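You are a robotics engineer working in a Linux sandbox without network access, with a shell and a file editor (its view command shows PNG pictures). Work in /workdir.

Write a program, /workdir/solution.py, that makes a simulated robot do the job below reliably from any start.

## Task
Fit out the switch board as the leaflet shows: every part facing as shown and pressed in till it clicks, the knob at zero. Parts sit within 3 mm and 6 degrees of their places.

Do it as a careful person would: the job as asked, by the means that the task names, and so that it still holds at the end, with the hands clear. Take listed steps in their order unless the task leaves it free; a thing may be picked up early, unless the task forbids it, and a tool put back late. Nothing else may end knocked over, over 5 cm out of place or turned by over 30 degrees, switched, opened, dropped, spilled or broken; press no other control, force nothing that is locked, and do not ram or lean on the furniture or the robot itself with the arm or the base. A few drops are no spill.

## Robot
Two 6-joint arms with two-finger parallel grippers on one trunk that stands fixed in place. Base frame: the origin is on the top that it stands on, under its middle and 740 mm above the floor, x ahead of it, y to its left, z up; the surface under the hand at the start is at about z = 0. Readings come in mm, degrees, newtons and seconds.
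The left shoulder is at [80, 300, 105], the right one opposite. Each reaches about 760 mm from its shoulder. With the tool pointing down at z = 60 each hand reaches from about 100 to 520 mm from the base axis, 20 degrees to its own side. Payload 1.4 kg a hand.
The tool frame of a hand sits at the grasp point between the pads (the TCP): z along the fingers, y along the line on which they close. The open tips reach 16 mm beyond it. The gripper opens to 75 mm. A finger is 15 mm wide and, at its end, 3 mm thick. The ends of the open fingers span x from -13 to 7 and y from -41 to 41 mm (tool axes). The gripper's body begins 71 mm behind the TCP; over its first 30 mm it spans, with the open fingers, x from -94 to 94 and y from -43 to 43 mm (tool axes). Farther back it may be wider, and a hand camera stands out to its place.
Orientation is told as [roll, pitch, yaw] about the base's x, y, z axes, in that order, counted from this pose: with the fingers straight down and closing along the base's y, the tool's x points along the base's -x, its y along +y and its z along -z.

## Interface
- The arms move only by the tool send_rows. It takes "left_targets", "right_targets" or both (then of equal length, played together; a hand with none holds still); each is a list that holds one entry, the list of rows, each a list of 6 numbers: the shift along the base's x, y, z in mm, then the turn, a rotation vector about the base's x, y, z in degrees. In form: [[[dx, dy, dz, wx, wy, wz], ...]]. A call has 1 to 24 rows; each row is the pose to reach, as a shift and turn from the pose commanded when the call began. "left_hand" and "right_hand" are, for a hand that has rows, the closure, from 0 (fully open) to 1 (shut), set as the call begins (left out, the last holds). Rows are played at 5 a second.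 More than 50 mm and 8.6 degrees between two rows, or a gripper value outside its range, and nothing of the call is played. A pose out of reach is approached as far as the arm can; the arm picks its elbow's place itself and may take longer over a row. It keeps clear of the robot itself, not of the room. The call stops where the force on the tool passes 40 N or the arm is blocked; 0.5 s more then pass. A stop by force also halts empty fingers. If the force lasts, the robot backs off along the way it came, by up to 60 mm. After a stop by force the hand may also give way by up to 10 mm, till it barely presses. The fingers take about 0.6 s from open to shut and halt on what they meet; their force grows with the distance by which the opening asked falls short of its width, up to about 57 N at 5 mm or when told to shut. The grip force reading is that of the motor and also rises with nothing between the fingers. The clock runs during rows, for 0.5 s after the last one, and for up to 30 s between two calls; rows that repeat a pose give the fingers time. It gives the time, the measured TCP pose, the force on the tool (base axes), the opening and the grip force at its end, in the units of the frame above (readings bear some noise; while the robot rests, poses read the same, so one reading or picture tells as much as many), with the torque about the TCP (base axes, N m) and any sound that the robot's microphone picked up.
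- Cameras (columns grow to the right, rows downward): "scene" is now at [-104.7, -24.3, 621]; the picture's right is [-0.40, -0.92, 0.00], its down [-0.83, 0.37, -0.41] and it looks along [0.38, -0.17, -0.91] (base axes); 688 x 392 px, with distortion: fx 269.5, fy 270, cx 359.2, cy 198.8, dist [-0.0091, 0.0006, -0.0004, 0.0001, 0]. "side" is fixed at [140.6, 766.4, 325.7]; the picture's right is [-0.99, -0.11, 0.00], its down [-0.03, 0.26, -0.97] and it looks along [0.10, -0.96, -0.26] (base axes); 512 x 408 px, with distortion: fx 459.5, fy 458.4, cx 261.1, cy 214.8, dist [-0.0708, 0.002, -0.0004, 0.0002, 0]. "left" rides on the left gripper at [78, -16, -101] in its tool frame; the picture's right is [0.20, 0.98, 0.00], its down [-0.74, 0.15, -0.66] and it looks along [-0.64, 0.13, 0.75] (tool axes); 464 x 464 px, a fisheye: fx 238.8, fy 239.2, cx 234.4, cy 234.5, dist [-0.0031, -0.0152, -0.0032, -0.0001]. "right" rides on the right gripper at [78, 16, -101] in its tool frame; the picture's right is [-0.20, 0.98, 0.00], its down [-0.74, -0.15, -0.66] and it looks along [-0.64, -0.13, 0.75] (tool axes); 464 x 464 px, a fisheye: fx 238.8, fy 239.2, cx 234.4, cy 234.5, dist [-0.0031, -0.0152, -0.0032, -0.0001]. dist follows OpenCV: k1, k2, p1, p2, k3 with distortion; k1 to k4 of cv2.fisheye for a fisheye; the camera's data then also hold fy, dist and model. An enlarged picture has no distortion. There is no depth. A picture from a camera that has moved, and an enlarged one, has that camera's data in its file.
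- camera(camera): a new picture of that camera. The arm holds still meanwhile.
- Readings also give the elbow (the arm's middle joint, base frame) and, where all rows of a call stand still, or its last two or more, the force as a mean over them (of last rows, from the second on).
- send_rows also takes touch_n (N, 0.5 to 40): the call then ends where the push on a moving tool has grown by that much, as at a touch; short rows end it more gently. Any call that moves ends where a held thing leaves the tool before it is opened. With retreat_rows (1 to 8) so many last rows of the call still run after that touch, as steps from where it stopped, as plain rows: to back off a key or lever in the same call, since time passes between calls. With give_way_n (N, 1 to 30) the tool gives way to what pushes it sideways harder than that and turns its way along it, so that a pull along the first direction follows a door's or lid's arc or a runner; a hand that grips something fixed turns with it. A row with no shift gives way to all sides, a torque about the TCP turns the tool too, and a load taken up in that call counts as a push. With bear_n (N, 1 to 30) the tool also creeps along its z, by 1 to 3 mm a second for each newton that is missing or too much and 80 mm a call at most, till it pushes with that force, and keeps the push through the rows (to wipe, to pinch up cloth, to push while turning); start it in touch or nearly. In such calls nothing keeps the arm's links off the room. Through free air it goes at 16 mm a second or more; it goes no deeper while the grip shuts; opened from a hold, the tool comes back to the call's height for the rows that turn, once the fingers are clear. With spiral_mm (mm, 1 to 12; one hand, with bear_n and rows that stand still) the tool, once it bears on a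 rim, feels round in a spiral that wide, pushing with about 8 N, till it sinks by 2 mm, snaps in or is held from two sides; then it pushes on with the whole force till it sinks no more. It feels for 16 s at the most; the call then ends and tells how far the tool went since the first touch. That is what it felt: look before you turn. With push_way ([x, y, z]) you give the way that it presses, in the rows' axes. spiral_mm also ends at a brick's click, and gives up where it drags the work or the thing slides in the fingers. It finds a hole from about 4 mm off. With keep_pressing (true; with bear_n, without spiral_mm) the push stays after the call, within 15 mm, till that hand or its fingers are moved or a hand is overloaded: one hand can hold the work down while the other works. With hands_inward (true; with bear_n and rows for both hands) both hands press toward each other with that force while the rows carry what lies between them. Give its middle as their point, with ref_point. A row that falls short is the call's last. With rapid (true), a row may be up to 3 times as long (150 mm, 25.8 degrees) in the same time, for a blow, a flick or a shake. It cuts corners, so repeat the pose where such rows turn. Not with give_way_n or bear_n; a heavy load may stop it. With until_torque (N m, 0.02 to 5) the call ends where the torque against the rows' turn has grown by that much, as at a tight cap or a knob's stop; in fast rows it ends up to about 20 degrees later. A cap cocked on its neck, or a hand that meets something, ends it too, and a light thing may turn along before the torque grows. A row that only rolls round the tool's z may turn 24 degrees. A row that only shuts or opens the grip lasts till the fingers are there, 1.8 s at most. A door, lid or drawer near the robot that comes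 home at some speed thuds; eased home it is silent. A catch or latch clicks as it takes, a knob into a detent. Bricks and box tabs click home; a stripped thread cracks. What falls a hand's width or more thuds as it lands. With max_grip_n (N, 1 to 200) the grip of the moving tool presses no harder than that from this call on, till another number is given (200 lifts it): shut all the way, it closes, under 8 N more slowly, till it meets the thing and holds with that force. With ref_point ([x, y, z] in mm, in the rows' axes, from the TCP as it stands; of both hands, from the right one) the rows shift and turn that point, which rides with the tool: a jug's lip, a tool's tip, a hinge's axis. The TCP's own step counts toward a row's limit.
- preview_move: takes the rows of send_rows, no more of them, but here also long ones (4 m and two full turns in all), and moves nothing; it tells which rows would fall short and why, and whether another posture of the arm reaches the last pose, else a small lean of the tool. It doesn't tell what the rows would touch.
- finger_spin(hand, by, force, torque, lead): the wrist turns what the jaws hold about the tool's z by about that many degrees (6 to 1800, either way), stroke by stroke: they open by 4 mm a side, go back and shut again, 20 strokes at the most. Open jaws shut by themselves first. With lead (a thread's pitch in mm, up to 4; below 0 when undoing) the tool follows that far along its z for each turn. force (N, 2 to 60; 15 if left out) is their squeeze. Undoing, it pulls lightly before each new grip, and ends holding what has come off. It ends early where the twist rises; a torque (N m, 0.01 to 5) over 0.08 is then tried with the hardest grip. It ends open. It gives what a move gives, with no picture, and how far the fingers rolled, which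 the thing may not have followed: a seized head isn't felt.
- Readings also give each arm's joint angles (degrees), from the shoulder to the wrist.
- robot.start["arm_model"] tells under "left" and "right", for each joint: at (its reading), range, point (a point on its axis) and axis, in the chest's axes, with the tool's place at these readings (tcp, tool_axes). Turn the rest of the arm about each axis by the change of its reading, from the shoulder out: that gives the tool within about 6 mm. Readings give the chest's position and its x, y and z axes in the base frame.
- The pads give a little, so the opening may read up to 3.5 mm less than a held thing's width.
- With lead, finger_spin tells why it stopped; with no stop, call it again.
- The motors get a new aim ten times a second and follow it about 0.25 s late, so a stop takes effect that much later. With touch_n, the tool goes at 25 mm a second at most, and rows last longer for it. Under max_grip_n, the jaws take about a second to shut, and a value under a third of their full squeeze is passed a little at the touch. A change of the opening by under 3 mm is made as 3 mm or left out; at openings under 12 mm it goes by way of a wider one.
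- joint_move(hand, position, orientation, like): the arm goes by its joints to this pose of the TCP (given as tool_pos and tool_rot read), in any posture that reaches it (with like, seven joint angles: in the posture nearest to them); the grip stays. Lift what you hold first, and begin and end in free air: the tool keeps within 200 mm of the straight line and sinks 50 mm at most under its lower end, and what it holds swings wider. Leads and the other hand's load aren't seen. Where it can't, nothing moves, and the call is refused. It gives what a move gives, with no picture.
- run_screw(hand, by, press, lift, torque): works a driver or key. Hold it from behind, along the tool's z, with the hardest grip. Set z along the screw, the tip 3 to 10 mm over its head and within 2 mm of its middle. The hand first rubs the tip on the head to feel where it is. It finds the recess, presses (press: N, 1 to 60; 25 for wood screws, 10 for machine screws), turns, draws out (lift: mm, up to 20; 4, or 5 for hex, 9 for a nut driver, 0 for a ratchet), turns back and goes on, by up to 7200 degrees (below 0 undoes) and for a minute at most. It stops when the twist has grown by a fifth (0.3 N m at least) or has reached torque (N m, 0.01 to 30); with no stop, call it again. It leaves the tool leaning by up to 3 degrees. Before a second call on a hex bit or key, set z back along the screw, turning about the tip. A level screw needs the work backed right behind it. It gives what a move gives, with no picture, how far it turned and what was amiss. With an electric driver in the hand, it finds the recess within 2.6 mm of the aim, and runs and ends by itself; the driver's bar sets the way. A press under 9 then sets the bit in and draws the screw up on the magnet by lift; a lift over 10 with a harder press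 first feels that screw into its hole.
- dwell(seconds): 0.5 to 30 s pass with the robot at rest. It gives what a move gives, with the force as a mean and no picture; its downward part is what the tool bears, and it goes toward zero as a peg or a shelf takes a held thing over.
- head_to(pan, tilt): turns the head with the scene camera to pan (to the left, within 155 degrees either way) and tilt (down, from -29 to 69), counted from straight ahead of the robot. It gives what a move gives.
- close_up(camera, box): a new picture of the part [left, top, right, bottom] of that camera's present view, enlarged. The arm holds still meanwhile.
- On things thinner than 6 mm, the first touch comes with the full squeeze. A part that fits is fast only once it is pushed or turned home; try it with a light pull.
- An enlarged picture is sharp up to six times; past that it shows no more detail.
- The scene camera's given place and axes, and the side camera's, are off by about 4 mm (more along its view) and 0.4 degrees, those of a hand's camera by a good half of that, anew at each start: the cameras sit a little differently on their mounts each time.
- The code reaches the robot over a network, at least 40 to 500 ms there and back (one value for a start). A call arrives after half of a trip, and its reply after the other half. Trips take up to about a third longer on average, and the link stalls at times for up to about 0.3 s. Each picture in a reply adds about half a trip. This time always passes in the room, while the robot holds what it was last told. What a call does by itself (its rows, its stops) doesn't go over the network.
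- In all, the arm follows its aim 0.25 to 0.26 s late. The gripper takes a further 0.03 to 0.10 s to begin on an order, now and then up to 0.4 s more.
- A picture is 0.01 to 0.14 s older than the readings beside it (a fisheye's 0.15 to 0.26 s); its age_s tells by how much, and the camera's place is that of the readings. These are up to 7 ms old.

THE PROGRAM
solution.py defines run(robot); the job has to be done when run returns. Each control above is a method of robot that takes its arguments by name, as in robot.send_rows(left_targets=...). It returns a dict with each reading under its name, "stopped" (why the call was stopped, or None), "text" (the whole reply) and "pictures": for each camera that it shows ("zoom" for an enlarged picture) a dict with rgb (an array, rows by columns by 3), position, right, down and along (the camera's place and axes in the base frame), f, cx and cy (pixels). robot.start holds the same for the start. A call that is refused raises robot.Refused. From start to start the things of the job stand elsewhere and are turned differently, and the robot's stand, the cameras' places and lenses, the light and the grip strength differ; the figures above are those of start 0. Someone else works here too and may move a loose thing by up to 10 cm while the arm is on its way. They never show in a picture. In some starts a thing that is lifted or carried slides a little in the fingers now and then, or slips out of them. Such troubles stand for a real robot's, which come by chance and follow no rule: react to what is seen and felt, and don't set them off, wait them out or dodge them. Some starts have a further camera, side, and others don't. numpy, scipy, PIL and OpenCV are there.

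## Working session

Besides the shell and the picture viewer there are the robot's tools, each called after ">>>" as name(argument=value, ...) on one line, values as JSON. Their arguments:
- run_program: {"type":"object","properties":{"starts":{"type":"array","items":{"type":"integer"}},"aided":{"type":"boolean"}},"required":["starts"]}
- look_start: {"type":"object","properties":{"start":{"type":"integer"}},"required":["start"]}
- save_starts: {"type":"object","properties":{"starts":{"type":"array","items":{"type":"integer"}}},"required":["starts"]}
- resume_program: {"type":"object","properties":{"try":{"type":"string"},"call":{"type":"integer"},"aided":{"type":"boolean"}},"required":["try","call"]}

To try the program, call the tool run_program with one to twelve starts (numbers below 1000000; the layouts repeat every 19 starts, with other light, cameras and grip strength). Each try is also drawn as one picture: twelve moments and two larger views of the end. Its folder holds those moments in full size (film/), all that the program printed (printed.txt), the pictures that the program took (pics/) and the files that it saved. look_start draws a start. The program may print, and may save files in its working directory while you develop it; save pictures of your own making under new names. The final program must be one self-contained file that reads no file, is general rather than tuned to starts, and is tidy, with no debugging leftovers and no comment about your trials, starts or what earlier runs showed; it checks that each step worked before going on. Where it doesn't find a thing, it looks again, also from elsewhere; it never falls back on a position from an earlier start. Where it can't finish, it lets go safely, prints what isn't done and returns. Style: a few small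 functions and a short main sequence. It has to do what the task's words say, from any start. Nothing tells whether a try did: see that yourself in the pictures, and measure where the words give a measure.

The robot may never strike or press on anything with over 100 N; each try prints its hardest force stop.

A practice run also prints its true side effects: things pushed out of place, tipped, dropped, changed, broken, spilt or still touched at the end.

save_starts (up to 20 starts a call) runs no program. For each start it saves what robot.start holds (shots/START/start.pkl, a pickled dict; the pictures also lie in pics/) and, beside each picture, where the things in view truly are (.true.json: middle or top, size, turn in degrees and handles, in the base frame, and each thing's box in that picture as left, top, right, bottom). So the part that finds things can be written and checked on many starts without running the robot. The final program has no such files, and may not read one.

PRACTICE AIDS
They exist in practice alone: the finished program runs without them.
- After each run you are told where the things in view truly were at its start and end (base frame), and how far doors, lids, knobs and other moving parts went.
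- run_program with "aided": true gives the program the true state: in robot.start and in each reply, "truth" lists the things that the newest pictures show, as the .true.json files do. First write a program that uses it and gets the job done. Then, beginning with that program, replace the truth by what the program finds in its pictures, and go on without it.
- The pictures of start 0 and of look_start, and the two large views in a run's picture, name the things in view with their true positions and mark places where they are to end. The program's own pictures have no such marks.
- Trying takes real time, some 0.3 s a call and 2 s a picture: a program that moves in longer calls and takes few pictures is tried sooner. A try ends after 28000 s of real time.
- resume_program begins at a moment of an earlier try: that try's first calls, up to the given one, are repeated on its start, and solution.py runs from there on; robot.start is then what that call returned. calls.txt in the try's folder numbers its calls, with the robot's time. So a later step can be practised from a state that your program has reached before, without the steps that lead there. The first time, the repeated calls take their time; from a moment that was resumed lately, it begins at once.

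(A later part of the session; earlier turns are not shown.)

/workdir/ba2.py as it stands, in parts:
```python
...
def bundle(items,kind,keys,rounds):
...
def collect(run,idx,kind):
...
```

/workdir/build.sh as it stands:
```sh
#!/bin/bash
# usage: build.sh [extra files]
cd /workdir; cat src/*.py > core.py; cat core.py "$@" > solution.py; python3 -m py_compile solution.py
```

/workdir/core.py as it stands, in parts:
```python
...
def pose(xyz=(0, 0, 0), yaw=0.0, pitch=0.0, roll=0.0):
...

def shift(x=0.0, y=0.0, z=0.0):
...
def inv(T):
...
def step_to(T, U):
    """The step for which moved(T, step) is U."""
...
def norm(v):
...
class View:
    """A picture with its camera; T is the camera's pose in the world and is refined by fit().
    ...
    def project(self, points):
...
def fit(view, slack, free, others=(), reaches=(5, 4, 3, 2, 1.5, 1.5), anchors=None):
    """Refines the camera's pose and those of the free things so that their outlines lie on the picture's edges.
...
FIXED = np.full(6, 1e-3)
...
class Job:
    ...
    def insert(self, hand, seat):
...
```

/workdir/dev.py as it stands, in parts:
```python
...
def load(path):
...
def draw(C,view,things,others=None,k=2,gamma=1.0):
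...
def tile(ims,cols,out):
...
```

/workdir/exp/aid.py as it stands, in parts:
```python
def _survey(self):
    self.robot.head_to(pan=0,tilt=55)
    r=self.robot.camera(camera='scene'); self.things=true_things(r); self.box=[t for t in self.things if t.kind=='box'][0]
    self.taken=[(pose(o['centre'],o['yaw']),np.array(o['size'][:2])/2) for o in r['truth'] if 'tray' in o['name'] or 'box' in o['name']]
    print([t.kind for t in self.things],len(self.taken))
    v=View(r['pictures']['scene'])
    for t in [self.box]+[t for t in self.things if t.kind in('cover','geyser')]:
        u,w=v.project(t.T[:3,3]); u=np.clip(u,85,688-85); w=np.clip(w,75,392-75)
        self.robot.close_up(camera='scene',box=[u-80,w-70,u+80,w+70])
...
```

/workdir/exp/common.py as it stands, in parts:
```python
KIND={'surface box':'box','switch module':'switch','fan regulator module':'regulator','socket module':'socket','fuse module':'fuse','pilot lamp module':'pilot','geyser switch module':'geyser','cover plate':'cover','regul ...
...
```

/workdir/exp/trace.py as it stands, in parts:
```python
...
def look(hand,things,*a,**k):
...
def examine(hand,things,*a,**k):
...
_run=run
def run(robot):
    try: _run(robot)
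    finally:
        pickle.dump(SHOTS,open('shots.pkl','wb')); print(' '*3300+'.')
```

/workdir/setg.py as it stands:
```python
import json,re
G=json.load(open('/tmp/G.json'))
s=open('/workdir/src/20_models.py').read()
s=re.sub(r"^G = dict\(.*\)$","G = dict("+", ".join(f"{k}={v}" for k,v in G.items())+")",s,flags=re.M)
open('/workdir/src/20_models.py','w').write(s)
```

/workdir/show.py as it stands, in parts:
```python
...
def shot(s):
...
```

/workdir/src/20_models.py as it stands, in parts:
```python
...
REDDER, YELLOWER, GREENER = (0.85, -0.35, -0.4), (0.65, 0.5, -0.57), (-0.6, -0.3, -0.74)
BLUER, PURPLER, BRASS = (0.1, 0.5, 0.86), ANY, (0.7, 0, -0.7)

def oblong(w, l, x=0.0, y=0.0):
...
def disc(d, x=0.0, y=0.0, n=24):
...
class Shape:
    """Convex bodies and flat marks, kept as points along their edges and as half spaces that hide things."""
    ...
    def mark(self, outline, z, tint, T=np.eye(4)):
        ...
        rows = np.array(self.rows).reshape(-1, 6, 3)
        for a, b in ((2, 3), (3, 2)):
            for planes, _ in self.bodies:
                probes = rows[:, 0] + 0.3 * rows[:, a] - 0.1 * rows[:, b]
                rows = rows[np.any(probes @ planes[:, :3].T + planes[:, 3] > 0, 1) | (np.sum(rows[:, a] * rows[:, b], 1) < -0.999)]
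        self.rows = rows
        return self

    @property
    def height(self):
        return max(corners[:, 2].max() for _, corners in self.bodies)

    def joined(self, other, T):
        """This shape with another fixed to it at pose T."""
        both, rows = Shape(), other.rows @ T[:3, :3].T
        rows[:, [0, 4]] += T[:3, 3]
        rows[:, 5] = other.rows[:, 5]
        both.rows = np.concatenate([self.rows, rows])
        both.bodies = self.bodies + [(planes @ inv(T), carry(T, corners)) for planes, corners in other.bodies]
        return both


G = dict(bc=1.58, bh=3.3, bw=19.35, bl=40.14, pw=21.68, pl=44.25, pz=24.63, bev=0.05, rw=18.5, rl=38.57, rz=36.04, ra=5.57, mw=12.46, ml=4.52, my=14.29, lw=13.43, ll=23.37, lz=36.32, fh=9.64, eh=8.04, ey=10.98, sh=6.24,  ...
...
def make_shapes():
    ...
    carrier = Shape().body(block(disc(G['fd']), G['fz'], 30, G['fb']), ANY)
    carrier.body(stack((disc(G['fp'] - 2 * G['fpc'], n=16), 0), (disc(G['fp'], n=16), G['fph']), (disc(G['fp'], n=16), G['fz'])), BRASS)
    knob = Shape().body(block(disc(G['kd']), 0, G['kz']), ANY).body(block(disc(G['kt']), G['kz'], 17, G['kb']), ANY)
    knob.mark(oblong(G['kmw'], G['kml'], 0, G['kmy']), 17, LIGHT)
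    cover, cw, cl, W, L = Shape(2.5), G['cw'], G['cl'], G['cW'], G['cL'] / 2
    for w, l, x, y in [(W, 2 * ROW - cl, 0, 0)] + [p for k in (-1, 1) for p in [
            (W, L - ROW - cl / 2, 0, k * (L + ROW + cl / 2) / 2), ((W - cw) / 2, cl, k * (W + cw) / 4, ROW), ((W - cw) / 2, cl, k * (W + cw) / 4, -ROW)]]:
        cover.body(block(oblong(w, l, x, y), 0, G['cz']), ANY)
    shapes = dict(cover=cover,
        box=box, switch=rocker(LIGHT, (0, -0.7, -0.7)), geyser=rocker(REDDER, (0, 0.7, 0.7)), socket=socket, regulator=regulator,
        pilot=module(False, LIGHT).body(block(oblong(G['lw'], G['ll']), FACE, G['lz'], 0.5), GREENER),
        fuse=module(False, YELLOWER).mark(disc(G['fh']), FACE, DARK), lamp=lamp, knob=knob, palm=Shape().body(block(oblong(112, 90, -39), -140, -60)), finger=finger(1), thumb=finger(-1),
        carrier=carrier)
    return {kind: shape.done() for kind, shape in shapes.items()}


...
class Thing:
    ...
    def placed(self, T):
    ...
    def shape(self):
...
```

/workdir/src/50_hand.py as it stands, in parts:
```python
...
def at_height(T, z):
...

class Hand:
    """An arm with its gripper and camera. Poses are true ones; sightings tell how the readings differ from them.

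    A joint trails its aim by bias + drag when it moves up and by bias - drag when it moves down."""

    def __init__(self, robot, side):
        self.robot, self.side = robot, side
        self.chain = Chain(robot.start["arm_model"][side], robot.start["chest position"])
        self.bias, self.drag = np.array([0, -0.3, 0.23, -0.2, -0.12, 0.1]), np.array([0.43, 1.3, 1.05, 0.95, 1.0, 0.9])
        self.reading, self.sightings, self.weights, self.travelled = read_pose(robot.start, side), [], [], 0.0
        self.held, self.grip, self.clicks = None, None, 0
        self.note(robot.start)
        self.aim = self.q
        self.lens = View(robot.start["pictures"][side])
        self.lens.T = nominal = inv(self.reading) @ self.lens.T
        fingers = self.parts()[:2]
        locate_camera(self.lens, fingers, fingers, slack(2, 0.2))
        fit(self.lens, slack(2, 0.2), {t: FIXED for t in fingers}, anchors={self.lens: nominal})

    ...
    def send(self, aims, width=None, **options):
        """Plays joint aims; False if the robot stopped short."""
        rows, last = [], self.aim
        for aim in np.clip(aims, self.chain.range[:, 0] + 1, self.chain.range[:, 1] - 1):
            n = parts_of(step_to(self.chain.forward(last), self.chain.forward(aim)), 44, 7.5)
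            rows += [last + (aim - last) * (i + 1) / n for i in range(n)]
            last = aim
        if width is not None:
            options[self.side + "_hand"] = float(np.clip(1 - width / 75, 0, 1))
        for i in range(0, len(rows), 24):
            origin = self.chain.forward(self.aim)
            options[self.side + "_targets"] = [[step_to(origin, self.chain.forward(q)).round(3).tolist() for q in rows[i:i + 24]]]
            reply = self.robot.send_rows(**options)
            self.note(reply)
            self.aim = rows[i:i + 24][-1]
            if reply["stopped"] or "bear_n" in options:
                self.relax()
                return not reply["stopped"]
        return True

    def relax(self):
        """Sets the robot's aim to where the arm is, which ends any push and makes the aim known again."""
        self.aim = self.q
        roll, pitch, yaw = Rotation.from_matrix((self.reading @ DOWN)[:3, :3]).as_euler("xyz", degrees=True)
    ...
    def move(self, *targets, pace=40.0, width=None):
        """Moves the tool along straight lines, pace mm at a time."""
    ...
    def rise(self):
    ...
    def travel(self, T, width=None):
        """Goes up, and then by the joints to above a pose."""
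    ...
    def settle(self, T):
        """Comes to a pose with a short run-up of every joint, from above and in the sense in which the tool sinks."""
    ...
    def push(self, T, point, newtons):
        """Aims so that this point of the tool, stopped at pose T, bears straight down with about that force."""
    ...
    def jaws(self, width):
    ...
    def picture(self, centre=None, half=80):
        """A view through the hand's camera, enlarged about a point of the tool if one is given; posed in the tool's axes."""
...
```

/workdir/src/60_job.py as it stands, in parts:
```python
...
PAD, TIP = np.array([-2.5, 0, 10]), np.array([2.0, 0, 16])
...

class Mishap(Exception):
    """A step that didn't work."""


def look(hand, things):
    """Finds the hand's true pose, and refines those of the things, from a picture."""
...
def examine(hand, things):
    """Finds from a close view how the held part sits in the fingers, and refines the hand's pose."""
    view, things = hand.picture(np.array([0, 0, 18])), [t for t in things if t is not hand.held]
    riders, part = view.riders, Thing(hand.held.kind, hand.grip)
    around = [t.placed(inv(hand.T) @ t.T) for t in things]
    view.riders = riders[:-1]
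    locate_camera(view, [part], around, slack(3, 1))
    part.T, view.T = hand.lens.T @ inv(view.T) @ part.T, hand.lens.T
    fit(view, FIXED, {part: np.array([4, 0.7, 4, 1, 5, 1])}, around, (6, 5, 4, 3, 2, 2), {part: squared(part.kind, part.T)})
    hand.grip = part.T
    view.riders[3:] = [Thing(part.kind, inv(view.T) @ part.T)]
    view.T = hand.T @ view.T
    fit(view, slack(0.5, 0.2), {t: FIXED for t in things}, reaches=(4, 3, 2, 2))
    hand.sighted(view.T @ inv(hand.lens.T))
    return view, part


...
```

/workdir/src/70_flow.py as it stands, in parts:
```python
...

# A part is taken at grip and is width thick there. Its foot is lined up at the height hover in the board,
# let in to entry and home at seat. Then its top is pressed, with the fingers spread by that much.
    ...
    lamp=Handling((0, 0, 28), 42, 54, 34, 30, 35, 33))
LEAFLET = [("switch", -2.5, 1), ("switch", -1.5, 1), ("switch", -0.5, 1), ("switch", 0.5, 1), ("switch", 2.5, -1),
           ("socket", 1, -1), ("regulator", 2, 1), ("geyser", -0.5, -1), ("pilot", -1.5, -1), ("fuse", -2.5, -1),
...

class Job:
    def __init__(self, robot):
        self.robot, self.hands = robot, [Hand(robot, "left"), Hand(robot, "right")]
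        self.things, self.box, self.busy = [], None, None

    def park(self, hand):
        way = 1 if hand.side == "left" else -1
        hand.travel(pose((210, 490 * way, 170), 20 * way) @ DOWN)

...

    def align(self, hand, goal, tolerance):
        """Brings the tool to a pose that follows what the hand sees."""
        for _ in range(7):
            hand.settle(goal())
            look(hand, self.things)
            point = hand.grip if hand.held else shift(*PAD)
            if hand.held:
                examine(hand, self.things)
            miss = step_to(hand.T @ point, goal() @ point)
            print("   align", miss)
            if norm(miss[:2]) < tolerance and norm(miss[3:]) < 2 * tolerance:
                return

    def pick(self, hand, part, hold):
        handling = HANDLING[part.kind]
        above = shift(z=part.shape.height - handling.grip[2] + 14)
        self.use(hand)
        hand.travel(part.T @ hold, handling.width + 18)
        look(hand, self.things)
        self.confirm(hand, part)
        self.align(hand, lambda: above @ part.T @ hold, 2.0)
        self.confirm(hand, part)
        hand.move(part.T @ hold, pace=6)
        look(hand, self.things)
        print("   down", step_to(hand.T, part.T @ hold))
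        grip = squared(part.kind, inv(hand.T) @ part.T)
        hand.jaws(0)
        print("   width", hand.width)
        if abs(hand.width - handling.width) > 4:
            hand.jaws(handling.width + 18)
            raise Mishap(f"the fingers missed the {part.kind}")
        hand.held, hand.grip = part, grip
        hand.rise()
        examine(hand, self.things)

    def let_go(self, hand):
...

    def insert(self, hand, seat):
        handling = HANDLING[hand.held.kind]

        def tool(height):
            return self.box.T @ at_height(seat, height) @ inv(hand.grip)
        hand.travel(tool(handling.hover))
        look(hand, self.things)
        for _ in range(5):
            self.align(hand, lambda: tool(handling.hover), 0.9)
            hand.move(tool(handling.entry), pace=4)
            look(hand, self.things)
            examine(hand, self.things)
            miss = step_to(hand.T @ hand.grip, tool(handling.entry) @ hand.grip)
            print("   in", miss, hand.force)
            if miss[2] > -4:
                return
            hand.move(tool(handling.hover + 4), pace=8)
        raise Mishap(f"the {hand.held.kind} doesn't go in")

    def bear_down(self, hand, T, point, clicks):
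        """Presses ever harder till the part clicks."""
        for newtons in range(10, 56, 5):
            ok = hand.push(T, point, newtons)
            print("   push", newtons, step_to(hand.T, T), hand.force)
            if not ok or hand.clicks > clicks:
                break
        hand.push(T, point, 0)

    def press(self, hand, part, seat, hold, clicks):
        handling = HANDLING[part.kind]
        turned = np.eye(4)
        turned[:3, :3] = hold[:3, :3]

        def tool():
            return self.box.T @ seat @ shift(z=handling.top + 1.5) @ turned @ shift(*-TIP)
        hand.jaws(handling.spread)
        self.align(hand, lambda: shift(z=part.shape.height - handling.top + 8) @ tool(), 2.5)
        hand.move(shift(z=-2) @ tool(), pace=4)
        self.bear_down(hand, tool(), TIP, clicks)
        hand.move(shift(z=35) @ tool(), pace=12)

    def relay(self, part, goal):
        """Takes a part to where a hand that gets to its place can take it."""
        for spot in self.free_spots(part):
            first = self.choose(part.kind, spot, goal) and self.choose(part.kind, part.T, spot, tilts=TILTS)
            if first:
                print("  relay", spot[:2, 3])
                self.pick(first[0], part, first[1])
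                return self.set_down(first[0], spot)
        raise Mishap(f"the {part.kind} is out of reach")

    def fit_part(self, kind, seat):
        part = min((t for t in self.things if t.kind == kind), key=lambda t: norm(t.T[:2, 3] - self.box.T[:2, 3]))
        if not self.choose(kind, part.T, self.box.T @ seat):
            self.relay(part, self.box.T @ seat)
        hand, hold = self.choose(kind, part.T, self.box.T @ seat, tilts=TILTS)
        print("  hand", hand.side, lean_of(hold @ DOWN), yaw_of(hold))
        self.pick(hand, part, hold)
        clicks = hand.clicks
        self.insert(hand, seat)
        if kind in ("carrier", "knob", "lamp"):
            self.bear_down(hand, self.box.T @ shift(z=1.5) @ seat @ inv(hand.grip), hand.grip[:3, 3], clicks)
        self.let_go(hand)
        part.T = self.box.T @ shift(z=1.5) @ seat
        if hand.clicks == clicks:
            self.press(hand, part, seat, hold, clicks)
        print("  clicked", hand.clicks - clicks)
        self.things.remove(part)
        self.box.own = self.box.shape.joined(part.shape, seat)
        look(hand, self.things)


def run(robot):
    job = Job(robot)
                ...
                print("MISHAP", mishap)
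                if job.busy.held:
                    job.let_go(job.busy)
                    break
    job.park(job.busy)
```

View /workdir/pics/m4.png

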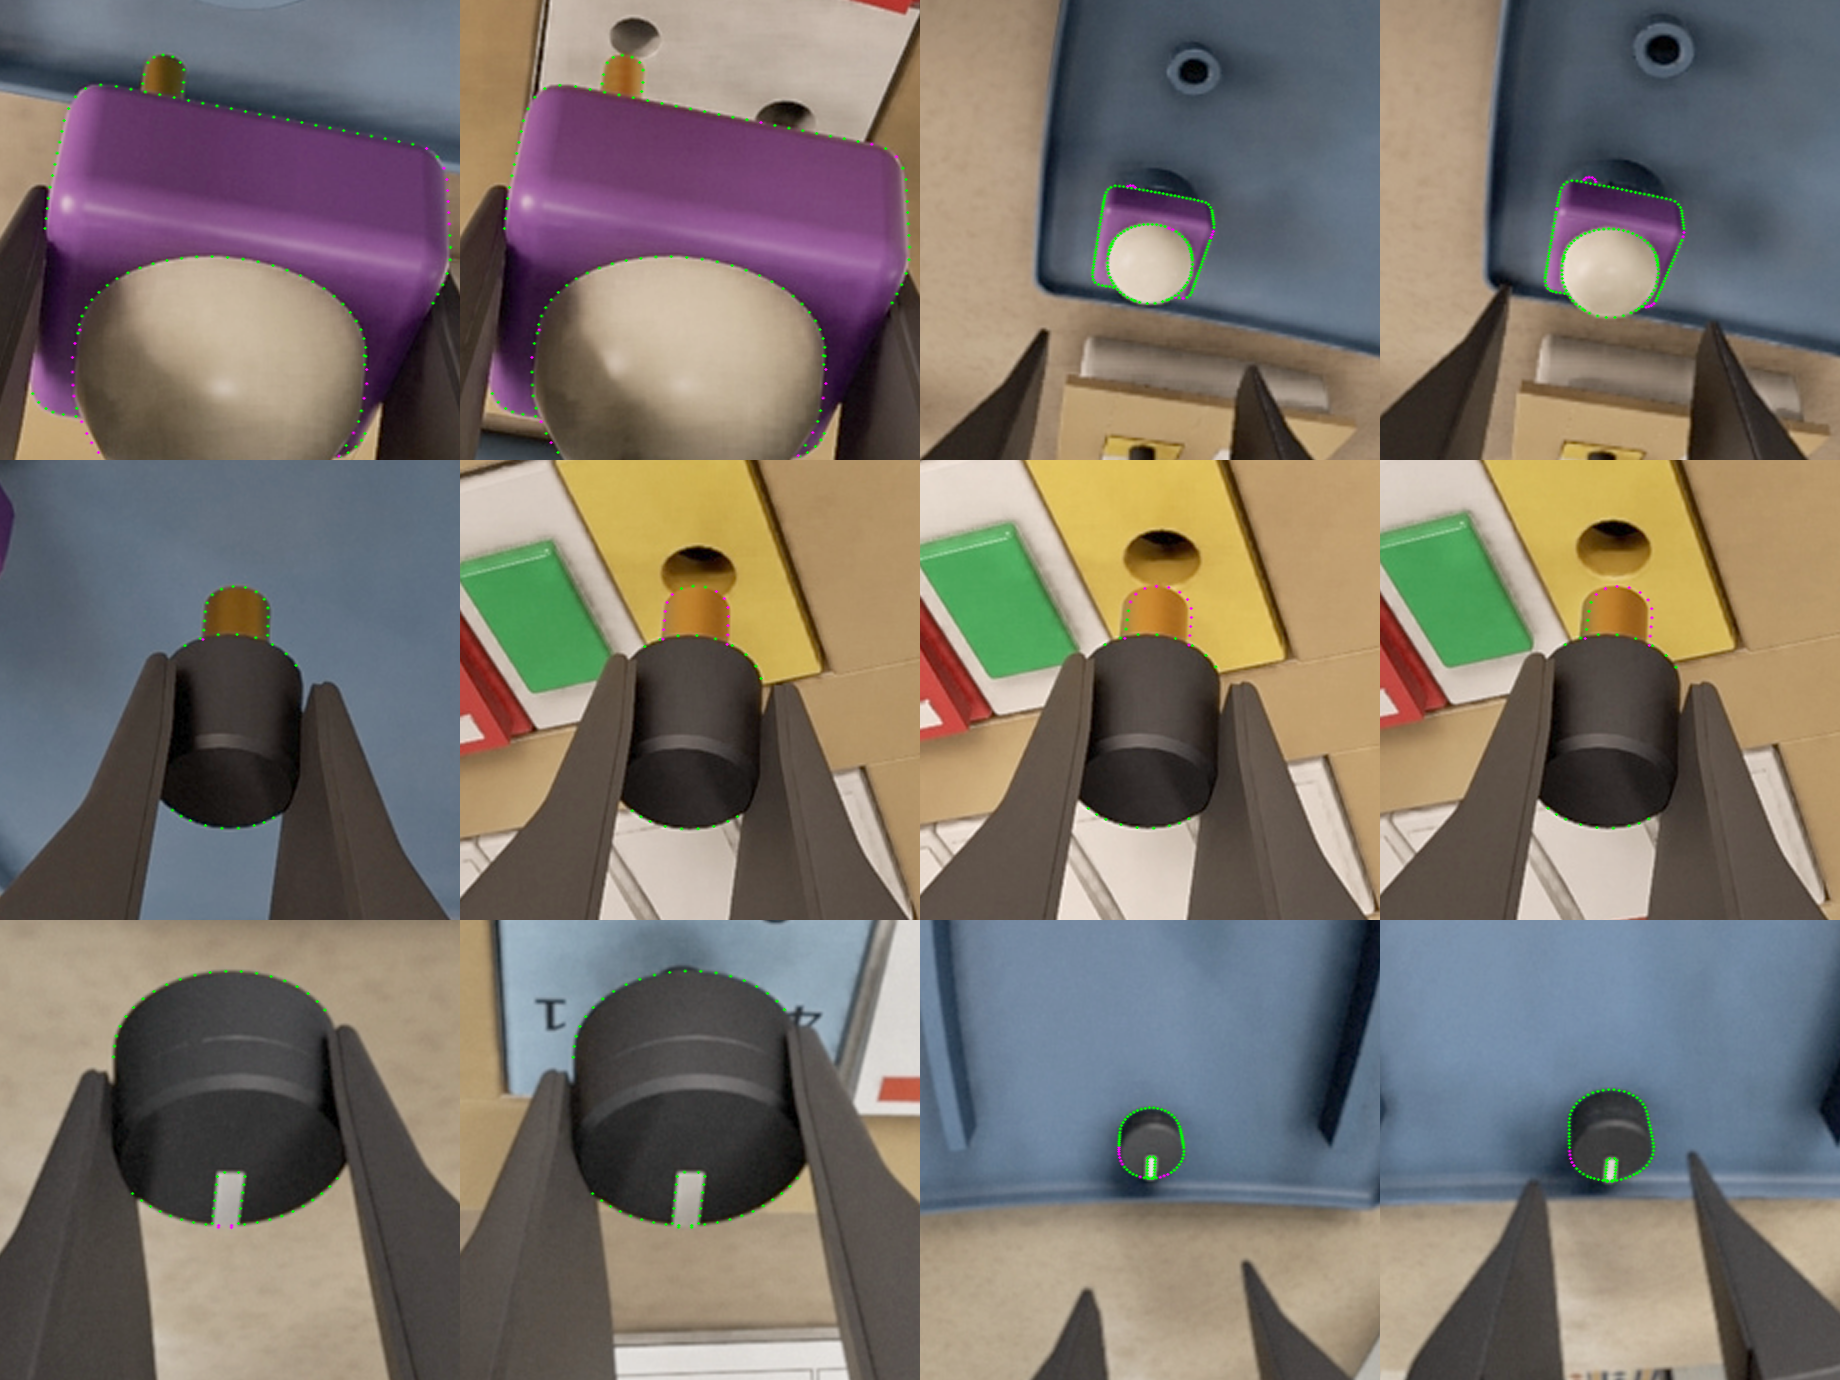

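```bash
cd /workdir && python3 setg.py && python3 - <<'EOF'
import re
s=open('src/20_models.py').read()
s=s.replace("(0.7, 0, -0.7)","ANY")
s=re.sub(r"nh=[\d.]+","nh=17.0",s); s=re.sub(r"nd=[\d.]+","nd=32.0",s)
s=s.replace("cz=8.0","cz=8.0, tw=250.0, tl=260.0, tr=15.0, tz=14.0")
s=s.replace("    shapes = dict(cover=cover,","""    rim = (oblong(G['tw'] - 2 * G['tr'], G['tl'] - 2 * G['tr'])[:, None] + disc(2 * G['tr'], n=16)).reshape(-1, 2)
    shapes = dict(cover=cover, tray=Shape(4).mark(rim[ConvexHull(rim).vertices], G['tz'], (-0.85, -0.5, 0)),""")
open('src/20_models.py','w').write(s)
EOF
./build.sh; python3 ba2.py lamp nz0,nz1,nb,nd,nh,np,npc,ndb,nw,nl "[('014_start7',[244,249,241,242,243,218,219,267]),('014_start26',[265,271,273,254,255]),('014_start0',[280,286])]" "(4,4,3,3,2,2,2)"
cat > /tmp/c.py <<'EOF'
import sys; sys.path.insert(0,'/workdir')
from ba2 import *
items=[]
for run,idx in [('014_start7',[200,201,203,214,216]),('014_start26',[172,173,175]),('014_start0',[183,184,186])]:
    S=pickle.load(open(f'runs/{run}/shots.pkl','rb'))
    for i in idx:
        v,th=shot(S[i]); t=[t for t in th if t.kind=='cover']
        if t: t=t[0]; items.append((v,t,[o for o in th if o is not t],np.array([4,4,4,2,2,2.]),t.T.copy()))
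items+=collect('014_start7',[204,211,213],'cover')+collect('014_start0',[187,190],'cover')+collect('014_start26',[176,183],'cover')
bundle(items,'cover',['cw','cl','cL','cz'],(4,4,3,3,2,2,2))
cov=items
items=[]
for run,idx,T in [('014_start7',[0,1,217,218,241,242,100,150],C.pose((360,245,0),-90)),('014_start7',[200,231,232],C.pose((367,-334,0),-91)),('014_start0',[0,1,50,100],C.pose((310,145,0),-90))]:
    S=pickle.load(open(f'runs/{run}/shots.pkl','rb'))
    for i in idx:
        if S[i][0]!='look': continue
        v,th=shot(S[i]); items.append((v,C.Thing('tray',T.copy()),th,np.array([2,2,.3,.1,.1,.5]),T))
bundle(items,'tray',['tw','tl','tr','tz'],(8,8,6,6,4,4,3,3,2,2,2))
json.dump(C.G,open('/tmp/G.json','w'))
tile([draw(C,v,[t],o+[t],k=1,gamma=.7) for v,t,o,_,_ in items[:2]+items[2:8:2]+items[-6:-4]+cov[:1]],4,'pics/m1.png')
EOF
python3 setg.py; ./build.sh; python3 /tmp/c.py
```

```text
4 0.595 0.44 | 4 0.629 0.42 | 3 0.687 0.83 | 3 0.717 0.6 | 2 0.724 0.38 | 2 0.726 0.24 | 2 0.725 0.04 | 
 [0.7  0.83 0.84 0.82 0.71 0.78 0.7  0.78 0.72 0.76 0.73 0.74 0.75 0.35 0.68]
nz0=13.79(0.13) nz1=33.32(0.08) nb=4.08(0.11) nd=32.22(0.11) nh=14.71(0.20) np=4.66(0.12) npc=0.05(0.11) ndb=31.91(0.10) nw=40.03(0.19) nl=41.88(0.12)
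4 0.785 0.91 | 4 0.793 0.14 | 3 0.792 0.24 | 3 0.8 0.15 | 2 0.811 0.33 | 2 0.813 0.13 | 2 0.813 0.05 | 
 [0.79 0.78 0.81 0.68 0.78 0.81 0.82 0.85 0.9  0.91 0.82 0.76 0.8  0.89 0.88 0.83 0.71]
cw=136.95(0.13) cl=46.64(0.04) cL=170.39(0.17) cz=7.41(0.12)
8 0.466 3.64 | 8 0.532 3.53 | 6 0.563 2.74 | 6 0.576 2.32 | 4 0.594 1.5 | 4 0.601 1.1 | 3 0.608 0.56 | 3 0.608 0.39 | 2 0.61 0.19 | 2 0.611 0.17 | 2 0.61 0.15 | 
 [0.79 0.8  0.8  0.76 0.82 0.88 0.   0.   0.77 0.66 0.75 0.77 0.75 0.  ]
tw=242.57(0.49) tl=255.18(0.48) tr=10.7(0.52) tz=14.39(0.30)
```

View /workdir/pics/m1.png

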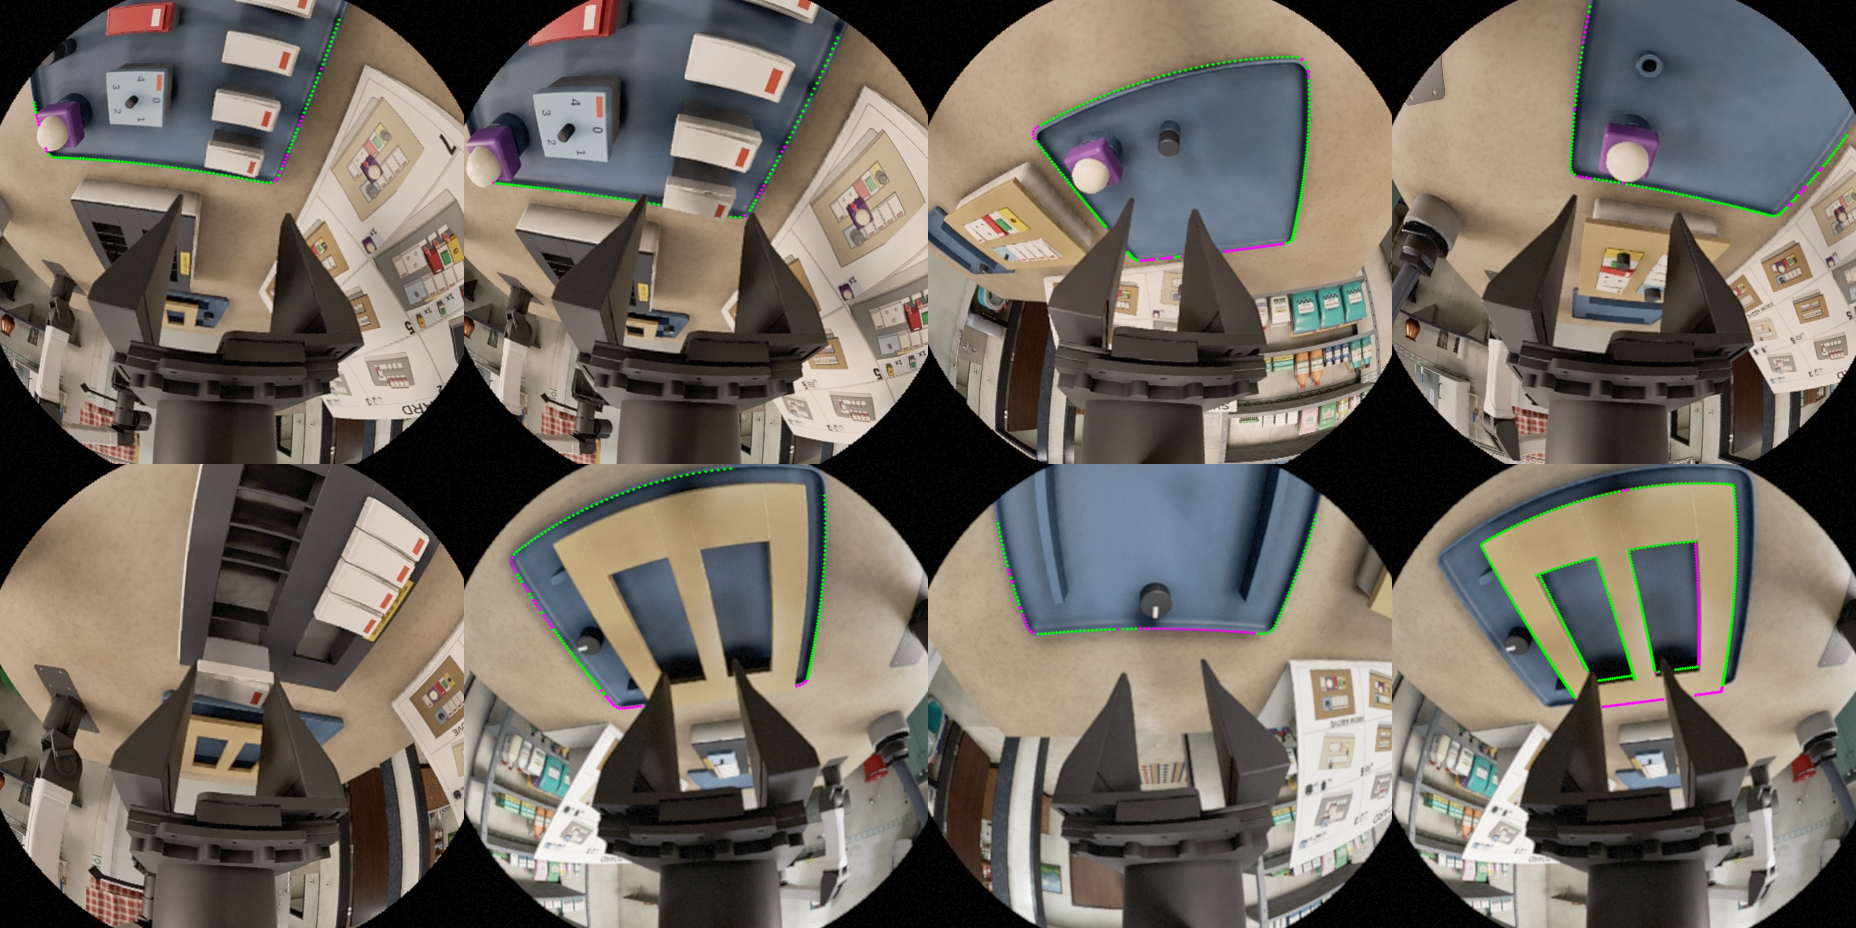

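```bash
cd /workdir && python3 setg.py && python3 - <<'EOF'
s=open('src/70_flow.py').read()
old=s[s.index("# A part is taken"):s.index("LEAFLET =")]
new='''# A part is taken at grip and is width thick there. Its foot is lined up at the height hover in the board, begins to
# go in at mouth, is led in to entry and is home at seat. The shut fingers, spread by that much, press on its top.
Handling = namedtuple("Handling", "grip width hover mouth entry seat top spread")
HANDLING = dict(
    switch=Handling((0, 0, 28.6), 44, 55, 38, 25, 14, 36, 0),
    geyser=Handling((0, 0, 28.6), 44, 55, 38, 25, 14, 36, 0),
    pilot=Handling((0, 0, 28.6), 44, 55, 38, 25, 14, 36, 0),
    fuse=Handling((0, 0, 28.6), 44, 55, 38, 25, 14, 33, 22),
    socket=Handling((0, 0, 28.6), 44, 55, 38, 25, 14, 33, 0),
    regulator=Handling((0, 0, 28.6), 44, 55, 38, 25, 14, 33, 26),
    cover=Handling((14, 0, 9.5), 21.5, 61, 47, 43, 38, 8, 0),
    carrier=Handling((0, 0, 24), 17, 54, 47, 36, 33, None, 0),
    knob=Handling((0, 0, 12), 27, 63, 57, 48, 47.5, None, 0),
    lamp=Handling((0, 0, 27), 42, 54, 47, 36, 33, None, 0))
'''
s=s.replace(old,new)
old=s[s.index("    def align("):s.index("    def pick(")]
new='''    def miss(self, hand, goal):
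        """Looks, and tells the step from the held part, or else the pads, to where they are to be."""
        look(hand, self.things)
        if hand.held:
            examine(hand, self.things)
        point = hand.grip if hand.held else shift(*PAD)
        return step_to(hand.T @ point, goal() @ point)

    def align(self, hand, goal, tolerance):
        """Brings the tool to a pose that follows what the hand sees."""
        for attempt in range(7):
            hand.settle(goal())
            miss = self.miss(hand, goal)
            print("   align", miss)
            if sideways(miss, hand.held) < tolerance * (1 + 0.08 * attempt) and norm(miss[3:]) < 2 * tolerance:
                return

'''
s=s.replace(old,new)
s=s.replace('''class Job:''','''def sideways(miss, part):
    """How far a small step takes the mating faces of a part sideways."""
    return np.hypot(norm(miss[:2]), np.radians(miss[5]) * (0.6 * part.shape.radius if part else 20))


class Job:''')
old=s[s.index("    def insert("):s.index("    def relay(")]
new='''    def insert(self, hand, seat):
        """Leads the held part into its place, lifting it for a new try where it misses."""
        part, handling, lead = hand.held, HANDLING[hand.held.kind], np.zeros(2)

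        def tool(height):
            return self.box.T @ at_height(seat, height) @ inv(hand.grip)
        hand.travel(tool(handling.hover))
        self.miss(hand, lambda: tool(handling.hover))
        for attempt in range(9):
            self.align(hand, lambda: shift(*lead) @ tool(handling.hover), 1.1)
            hand.move(tool(handling.mouth + 4), pace=3)
            miss = self.miss(hand, lambda: tool(handling.mouth + 4))
            print("   mouth", miss)
            if sideways(miss, part) < 1.3 + 0.1 * attempt:
                hand.move(tool(handling.mouth + 1), tool(handling.entry), pace=3)
                miss = self.miss(hand, lambda: tool(handling.mouth))
                print("   in", miss, hand.force)
                if miss[2] > min(2.5, 0.2 * (handling.mouth - handling.entry)):
                    return
            else:
                lead = np.clip(lead + 0.3 * miss[:2], -1, 1)
            hand.move(tool(handling.hover + 4), pace=8)
        raise Mishap(f"the {part.kind} doesn't go in")

    def bear_down(self, hand, T, point):
        """Presses ever harder till the part clicks."""
        for newtons in range(10, 50, 5):
            ok = hand.push(T, point, newtons)
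            print("   push", newtons, step_to(hand.T, T), hand.force)
            if not ok or hand.clicks or hand.force[2] > 33:
                break
        hand.push(T, point, 0)

    def press(self, hand, part, seat, hold):
        handling = HANDLING[part.kind]
        turned = np.eye(4)
        turned[:3, :3] = hold[:3, :3]

        def tool():
            return self.box.T @ seat @ shift(z=handling.top + 1.5) @ turned @ shift(*-TIP)
        hand.jaws(handling.spread)
        self.align(hand, lambda: shift(z=part.shape.height - handling.top + 8) @ tool(), 2.5)
        hand.move(shift(z=-2) @ tool(), pace=4)
        self.bear_down(hand, tool(), TIP)
        hand.move(shift(z=35) @ tool(), pace=12)

    def standing_out(self, hand, part, seat):
        """Finds how a part lies that was let into its place, and tells by how much it stands out."""
        rest, handling = [t for t in self.things if t is not part], HANDLING[part.kind]
        view = look(hand, rest)
        guesses = [part.placed(self.box.T @ at_height(seat, z)) for z in np.arange(handling.seat, handling.mouth + 1, 3)]
        for guess in guesses:
            fit(view, FIXED, {guess: np.array([1, 1, 2, 2, 2, 2])}, rest)
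        best = max(guesses, key=lambda t: t.match)
        part.T, part.match = best.T, best.match
        print("   lies", step_to(self.box.T @ seat, part.T), round(part.match, 2))
        return (inv(self.box.T @ seat) @ part.T)[2, 3]

'''
s=s.replace(old,new)
old=s[s.index("        clicks = hand.clicks\n"):s.index("def run(robot)")]
new='''        hand.clicks = 0
        self.insert(hand, seat)
        if HANDLING[kind].top is None:
            self.bear_down(hand, self.box.T @ shift(z=1.5) @ seat @ inv(hand.grip), hand.grip[:3, 3])
        self.let_go(hand)
        if self.standing_out(hand, part, seat) > 5 and kind == "cover":
            raise Mishap("the cover lies on the modules")
        if not hand.clicks and HANDLING[kind].top:
            self.press(hand, part, seat, hold)
            self.standing_out(hand, part, seat)
        print("  clicked", hand.clicks)
        self.things.remove(part)
        self.box.own = self.box.shape.joined(part.shape, seat)


'''
s=s.replace(old,new)
open('src/70_flow.py','w').write(s)
s=open('src/20_models.py').read()
s=s.replace('''    def joined(self''','''    @property
    def radius(self):
        return np.linalg.norm(self.rows[:, 0, :2], axis=1).max()

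    def joined(self''')
open('src/20_models.py','w').write(s)
s=open('src/60_job.py').read()
s=s.replace("view, things = hand.picture(np.array([0, 0, 18])), [t","view, things = hand.picture(None if hand.held.kind == \"cover\" else np.array([0, 0, 18])), [t")
s=s.replace('''class Mishap(Exception):
    """A step that didn't work."""


''','')
open('src/60_job.py','w').write(s)
s=open('src/50_hand.py').read()
s=s.replace('''class Hand:''','''class Mishap(Exception):
    """A step that didn't work."""


class Hand:''')
s=s.replace('''                self.relax()
                return not reply["stopped"]
''','''                self.relax()
            if self.held and self.width < self.grasped - 5:
                self.held.T, lost, self.held = self.T @ self.grip, self.held, None
                raise Mishap(f"the {lost.kind} slipped out of the fingers")
            if reply["stopped"]:
                return False
''').replace('if reply["stopped"] or "bear_n" in options:','if reply["stopped"]:')
s=s.replace("self.held, self.grip, self.clicks = None, None, 0","self.held, self.grip, self.grasped, self.clicks = None, None, 0.0, 0")
open('src/50_hand.py','w').write(s)
s=open('src/70_flow.py').read()
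s=s.replace("hand.held, hand.grip = part, grip","hand.held, hand.grip, hand.grasped = part, grip, hand.width")
s=s.replace('''                if job.busy.held:
                    job.let_go(job.busy)
                    break
''','''                if "slipped" in str(mishap):
                    job.record(kind)
                    break
                if job.busy.held:
                    job.let_go(job.busy)
                    break
''')
open('src/70_flow.py','w').write(s)
s=open('exp/aid.py').read()
s=s.replace("    print([t.kind","    self.things+=[Thing('tray',pose(o['centre'][:2]+[0],o['yaw'])) for o in r['truth'] if 'tray' in o['name']]\n    print([t.kind")
s+='''
def _record(self,kind):
    h=self.busy; part=min((t for t in self.things if t.kind==kind),key=lambda t:norm(t.T[:3,3]-h.T[:3,3])); print('lost at',part.T[:3,3])
    self.things.remove(part); h.jaws(70); look(h,self.things); h.rise(); look(h,self.things); self.park(h)
    r=self.robot.camera(camera='scene'); print([o for o in r['truth'] if KIND.get(o['name'])==kind])
    u,w=View(r['pictures']['scene']).project(part.T[:3,3]*[1,1,0]); u=np.clip(u,85,688-85); w=np.clip(w,75,392-75)
    self.robot.close_up(camera='scene',box=[u-80,w-70,u+80,w+70])
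Job.record=_record
'''
open('exp/aid.py','w').write(s)
EOF
./build.sh exp/common.py exp/aid.py exp/trace.py
```

```text
(no output)
```

>>> run_program(starts=[1,2,3,4,5,6,8,9,10,12,13,15], aided=true)

```text
start 1: the program ran to its end; ended at 770 s after 555 calls; force stops 0; side effects: none; picture: runs/015_start1/film.png
truly, at the start (base frame, mm): surface box middle [340.0, -20.0, 19.0], turned -90.0 degrees; switch module middle [440.0, 333.0, 23.0], turned -90.0 degrees; switch module middle [440.0, 289.0, 23.0], turned -90.0 degrees; switch module middle [440.0, 245.0, 23.0], turned -90.0 degrees; switch module middle [440.0, 201.0, 23.0], turned -90.0 degrees; switch module middle [440.0, 157.0, 23.0], turned -90.0 degrees; fan regulator module middle [360.0, 201.0, 26.0], turned -90.0 degrees; socket module middle [360.0, 325.0, 21.0], turned -90.0 degrees; fuse module middle [280.0, 291.0, 21.0], turned -90.0 degrees; pilot lamp module middle [280.0, 335.0, 22.0], turned -90.0 degrees; geyser switch module middle [360.0, 263.0, 23.0], turned -90.0 degrees; cover plate middle [363.0, -264.0, 28.0], turned -90.0 degrees; regulator knob middle [481.0, -265.0, 13.0], turned -90.0 degrees; fuse carrier middle [280.0, 245.0, 21.0], turned -90.0 degrees; night lamp middle [280.0, 175.0, 32.0], turned -90.0 degrees; cover plate tray middle [383.0, -264.0, 12.0], turned -90.0 degrees
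truly, at the end (base frame, mm): surface box middle [340.0, -20.0, 19.0], turned -90.0 degrees; switch module middle [306.0, -76.0, 34.0], turned -90.0 degrees; switch module middle [374.0, -31.0, 33.0], turned -90.0 degrees; switch module middle [374.0, -9.0, 33.0], turned -90.0 degrees; switch module middle [374.0, 14.0, 33.0], turned -90.0 degrees; switch module middle [374.0, 36.0, 33.0], turned -90.0 degrees; fan regulator module middle [374.0, -65.0, 36.0], turned -91.0 degrees; socket module middle [306.0, -42.0, 31.0], turned -90.0 degrees; fuse module middle [306.0, 36.0, 31.0], turned -91.0 degrees; pilot lamp module middle [306.0, 14.0, 32.0], turned -90.0 degrees; geyser switch module middle [306.0, -9.0, 33.0], turned -90.0 degrees; cover plate middle [340.0, -20.0, 42.0], turned -90.0 degrees; regulator knob middle [374.0, -65.0, 56.0], turned -90.0 degrees; fuse carrier middle [306.0, 36.0, 48.0], turned -90.0 degrees; night lamp middle [306.0, -42.0, 58.0], turned -90.0 degrees; cover plate tray middle [383.0, -264.0, 12.0], turned -90.0 degrees
                                                                                                                                                                                                                                                                                                                                                                                                                                                                                                                                                                                                                                                                                                                                                                                                                                                                                                                                                                                                                                                                                                                                                                                                                                                                                                                                                                       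                                                                                                                                                                                                                                                                                                                                                                                                                                                                                                                                                                                                                                                                                                                                                                                                                                                                                                                                                                                                                                                                                                                                                                                                                           .

start 2: the program crashed; ended at 975 s after 578 calls; force stops 0; side effects: none; picture: runs/015_start2/film.png
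truly, at the start (base frame, mm): surface box middle [385.0, -76.0, 19.0], turned -49.0 degrees; switch module middle [182.0, 228.0, 23.0], turned -45.0 degrees; switch module middle [213.0, 197.0, 23.0], turned -45.0 degrees; switch module middle [244.0, 166.0, 23.0], turned -45.0 degrees; switch module middle [275.0, 135.0, 23.0], turned -45.0 degrees; switch module middle [306.0, 104.0, 23.0], turned -45.0 degrees; fan regulator module middle [218.0, 78.0, 26.0], turned -45.0 degrees; socket module middle [131.0, 166.0, 21.0], turned -45.0 degrees; fuse module middle [98.0, 86.0, 21.0], turned -45.0 degrees; pilot lamp module middle [67.0, 117.0, 22.0], turned -45.0 degrees; geyser switch module middle [175.0, 122.0, 23.0], turned -45.0 degrees; cover plate middle [568.0, -304.0, 28.0], turned -39.0 degrees; regulator knob middle [643.0, -213.0, 13.0], turned -39.0 degrees; fuse carrier middle [131.0, 53.0, 21.0], turned -45.0 degrees; night lamp middle [180.0, 4.0, 32.0], turned -45.0 degrees; cover plate tray middle [580.0, -289.0, 12.0], turned -39.0 degrees
truly, at the end (base frame, mm): surface box middle [295.0, -250.0, 19.0], turned -135.0 degrees; switch module middle [176.0, 232.0, 23.0], turned -46.0 degrees; switch module middle [206.0, 200.0, 23.0], turned -46.0 degrees; switch module middle [327.0, -266.0, 33.0], turned -135.0 degrees; switch module middle [343.0, -251.0, 33.0], turned -135.0 degrees; switch module middle [359.0, -235.0, 33.0], turned -135.0 degrees; fan regulator module middle [206.0, 85.0, 26.0], turned -45.0 degrees; socket module middle [124.0, 170.0, 21.0], turned -46.0 degrees; fuse module middle [91.0, 90.0, 21.0], turned -46.0 degrees; pilot lamp module middle [60.0, 121.0, 22.0], turned -46.0 degrees; geyser switch module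 middle [168.0, 126.0, 23.0], turned -46.0 degrees; cover plate middle [636.0, -438.0, 28.0], turned -23.0 degrees; regulator knob middle [679.0, -320.0, 13.0], turned -24.0 degrees; fuse carrier middle [123.0, 57.0, 21.0], turned -46.0 degrees; night lamp middle [172.0, 7.0, 32.0], turned -46.0 degrees; module tray middle [180.0, 113.0, 11.0], turned -46.0 degrees
                                                                                                                                                                                                                                                                                                                                                                                                                                                                                                                                                                                                                                                                                                                                                                                                                                                                                                                                                                                                                                                                        .
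Traceback (most recent call last):
  File "solution.py", line 964, in run
    try: _run(robot)
         ~~~~^^^^^^^
  File "solution.py", line 900, in run
    job.fit_part(kind, seat)
    ~~~~~~~~~~~~^^^^^^^^^^^^
  File "solution.py", line 874, in fit_part
    self.pick(hand, part, hold)
    ~~~~~~~~~^^^^^^^^^^^^^^^^^^
  File "solution.py", line 767, in pick
    hand.travel(part.T @ hold, handling.width + 18)
    ~~~~~~~~~~~^^^^^^^^^^^^^^^^^^^^^^^^^^^^^^^^^^^^
  File "solution.py", line 593, in travel
    self.follow([self.chain.inverse(at_height(U, max(floor, U[2, 3])), q)[0] for q in joints for U in [self.chain.forward(q)]], width)
    ~~~~~~~~~~~^^^^^^^^^^^^^^^^^^^^^^^^^^^^^^^^^^^^^^^^^^^^^^^^^^^^^^^^^^^^^^^^^^^^^^^^^^^^^^^^^^^^^^^^^^^^^^^^^^^^^^^^^^^^^^^^^^^^^^^
  File "solution.py", line 570, in follow
    return self.send([*aims, aims[-1]], width)
           ~~~~~~~~~^^^^^^^^^^^^^^^^^^^^^^^^^^
  File "solution.py", line 546, in send
    reply = self.robot.send_rows(**options)
Refused: row 1 steps farther than a row can; nothing moved

start 3: the program ran to its end; ended at 811 s after 621 calls; force stops 0; side effects: none; picture: runs/015_start3/film.png
truly, at the start (base frame, mm): surface box middle [356.0, 5.0, 19.0], turned -90.0 degrees; switch module middle [440.0, 383.0, 23.0], turned -90.0 degrees; switch module middle [440.0, 339.0, 23.0], turned -90.0 degrees; switch module middle [440.0, 295.0, 23.0], turned -90.0 degrees; switch module middle [440.0, 251.0, 23.0], turned -90.0 degrees; switch module middle [440.0, 207.0, 23.0], turned -90.0 degrees; fan regulator module middle [360.0, 251.0, 26.0], turned -90.0 degrees; socket module middle [360.0, 375.0, 21.0], turned -90.0 degrees; fuse module middle [280.0, 341.0, 21.0], turned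 -90.0 degrees; pilot lamp module middle [280.0, 385.0, 22.0], turned -90.0 degrees; geyser switch module middle [360.0, 313.0, 23.0], turned -90.0 degrees; cover plate middle [342.0, -269.0, 28.0], turned -91.0 degrees; regulator knob middle [460.0, -271.0, 13.0], turned -91.0 degrees; fuse carrier middle [280.0, 295.0, 21.0], turned -90.0 degrees; night lamp middle [280.0, 225.0, 32.0], turned -90.0 degrees; module tray middle [360.0, 295.0, 11.0], turned -90.0 degrees
truly, at the end (base frame, mm): surface box middle [356.0, 6.0, 19.0], turned -89.0 degrees; switch module middle [322.0, -51.0, 34.0], turned -89.0 degrees; switch module middle [390.0, -5.0, 33.0], turned -89.0 degrees; switch module middle [390.0, 18.0, 33.0], turned -89.0 degrees; switch module middle [389.0, 40.0, 33.0], turned -89.0 degrees; switch module middle [389.0, 63.0, 33.0], turned -89.0 degrees; fan regulator module middle [390.0, -38.0, 36.0], turned -90.0 degrees; socket module middle [322.0, -17.0, 31.0], turned -90.0 degrees; fuse module middle [321.0, 62.0, 31.0], turned -89.0 degrees; pilot lamp module middle [321.0, 40.0, 32.0], turned -89.0 degrees; geyser switch module middle [322.0, 17.0, 33.0], turned -89.0 degrees; cover plate middle [356.0, 6.0, 42.0], turned -90.0 degrees; regulator knob middle [390.0, -38.0, 56.0], turned -88.0 degrees; fuse carrier middle [321.0, 62.0, 48.0], turned -89.0 degrees; night lamp middle [322.0, -17.0, 58.0], turned -89.0 degrees; module tray middle [360.0, 295.0, 11.0], turned -90.0 degrees
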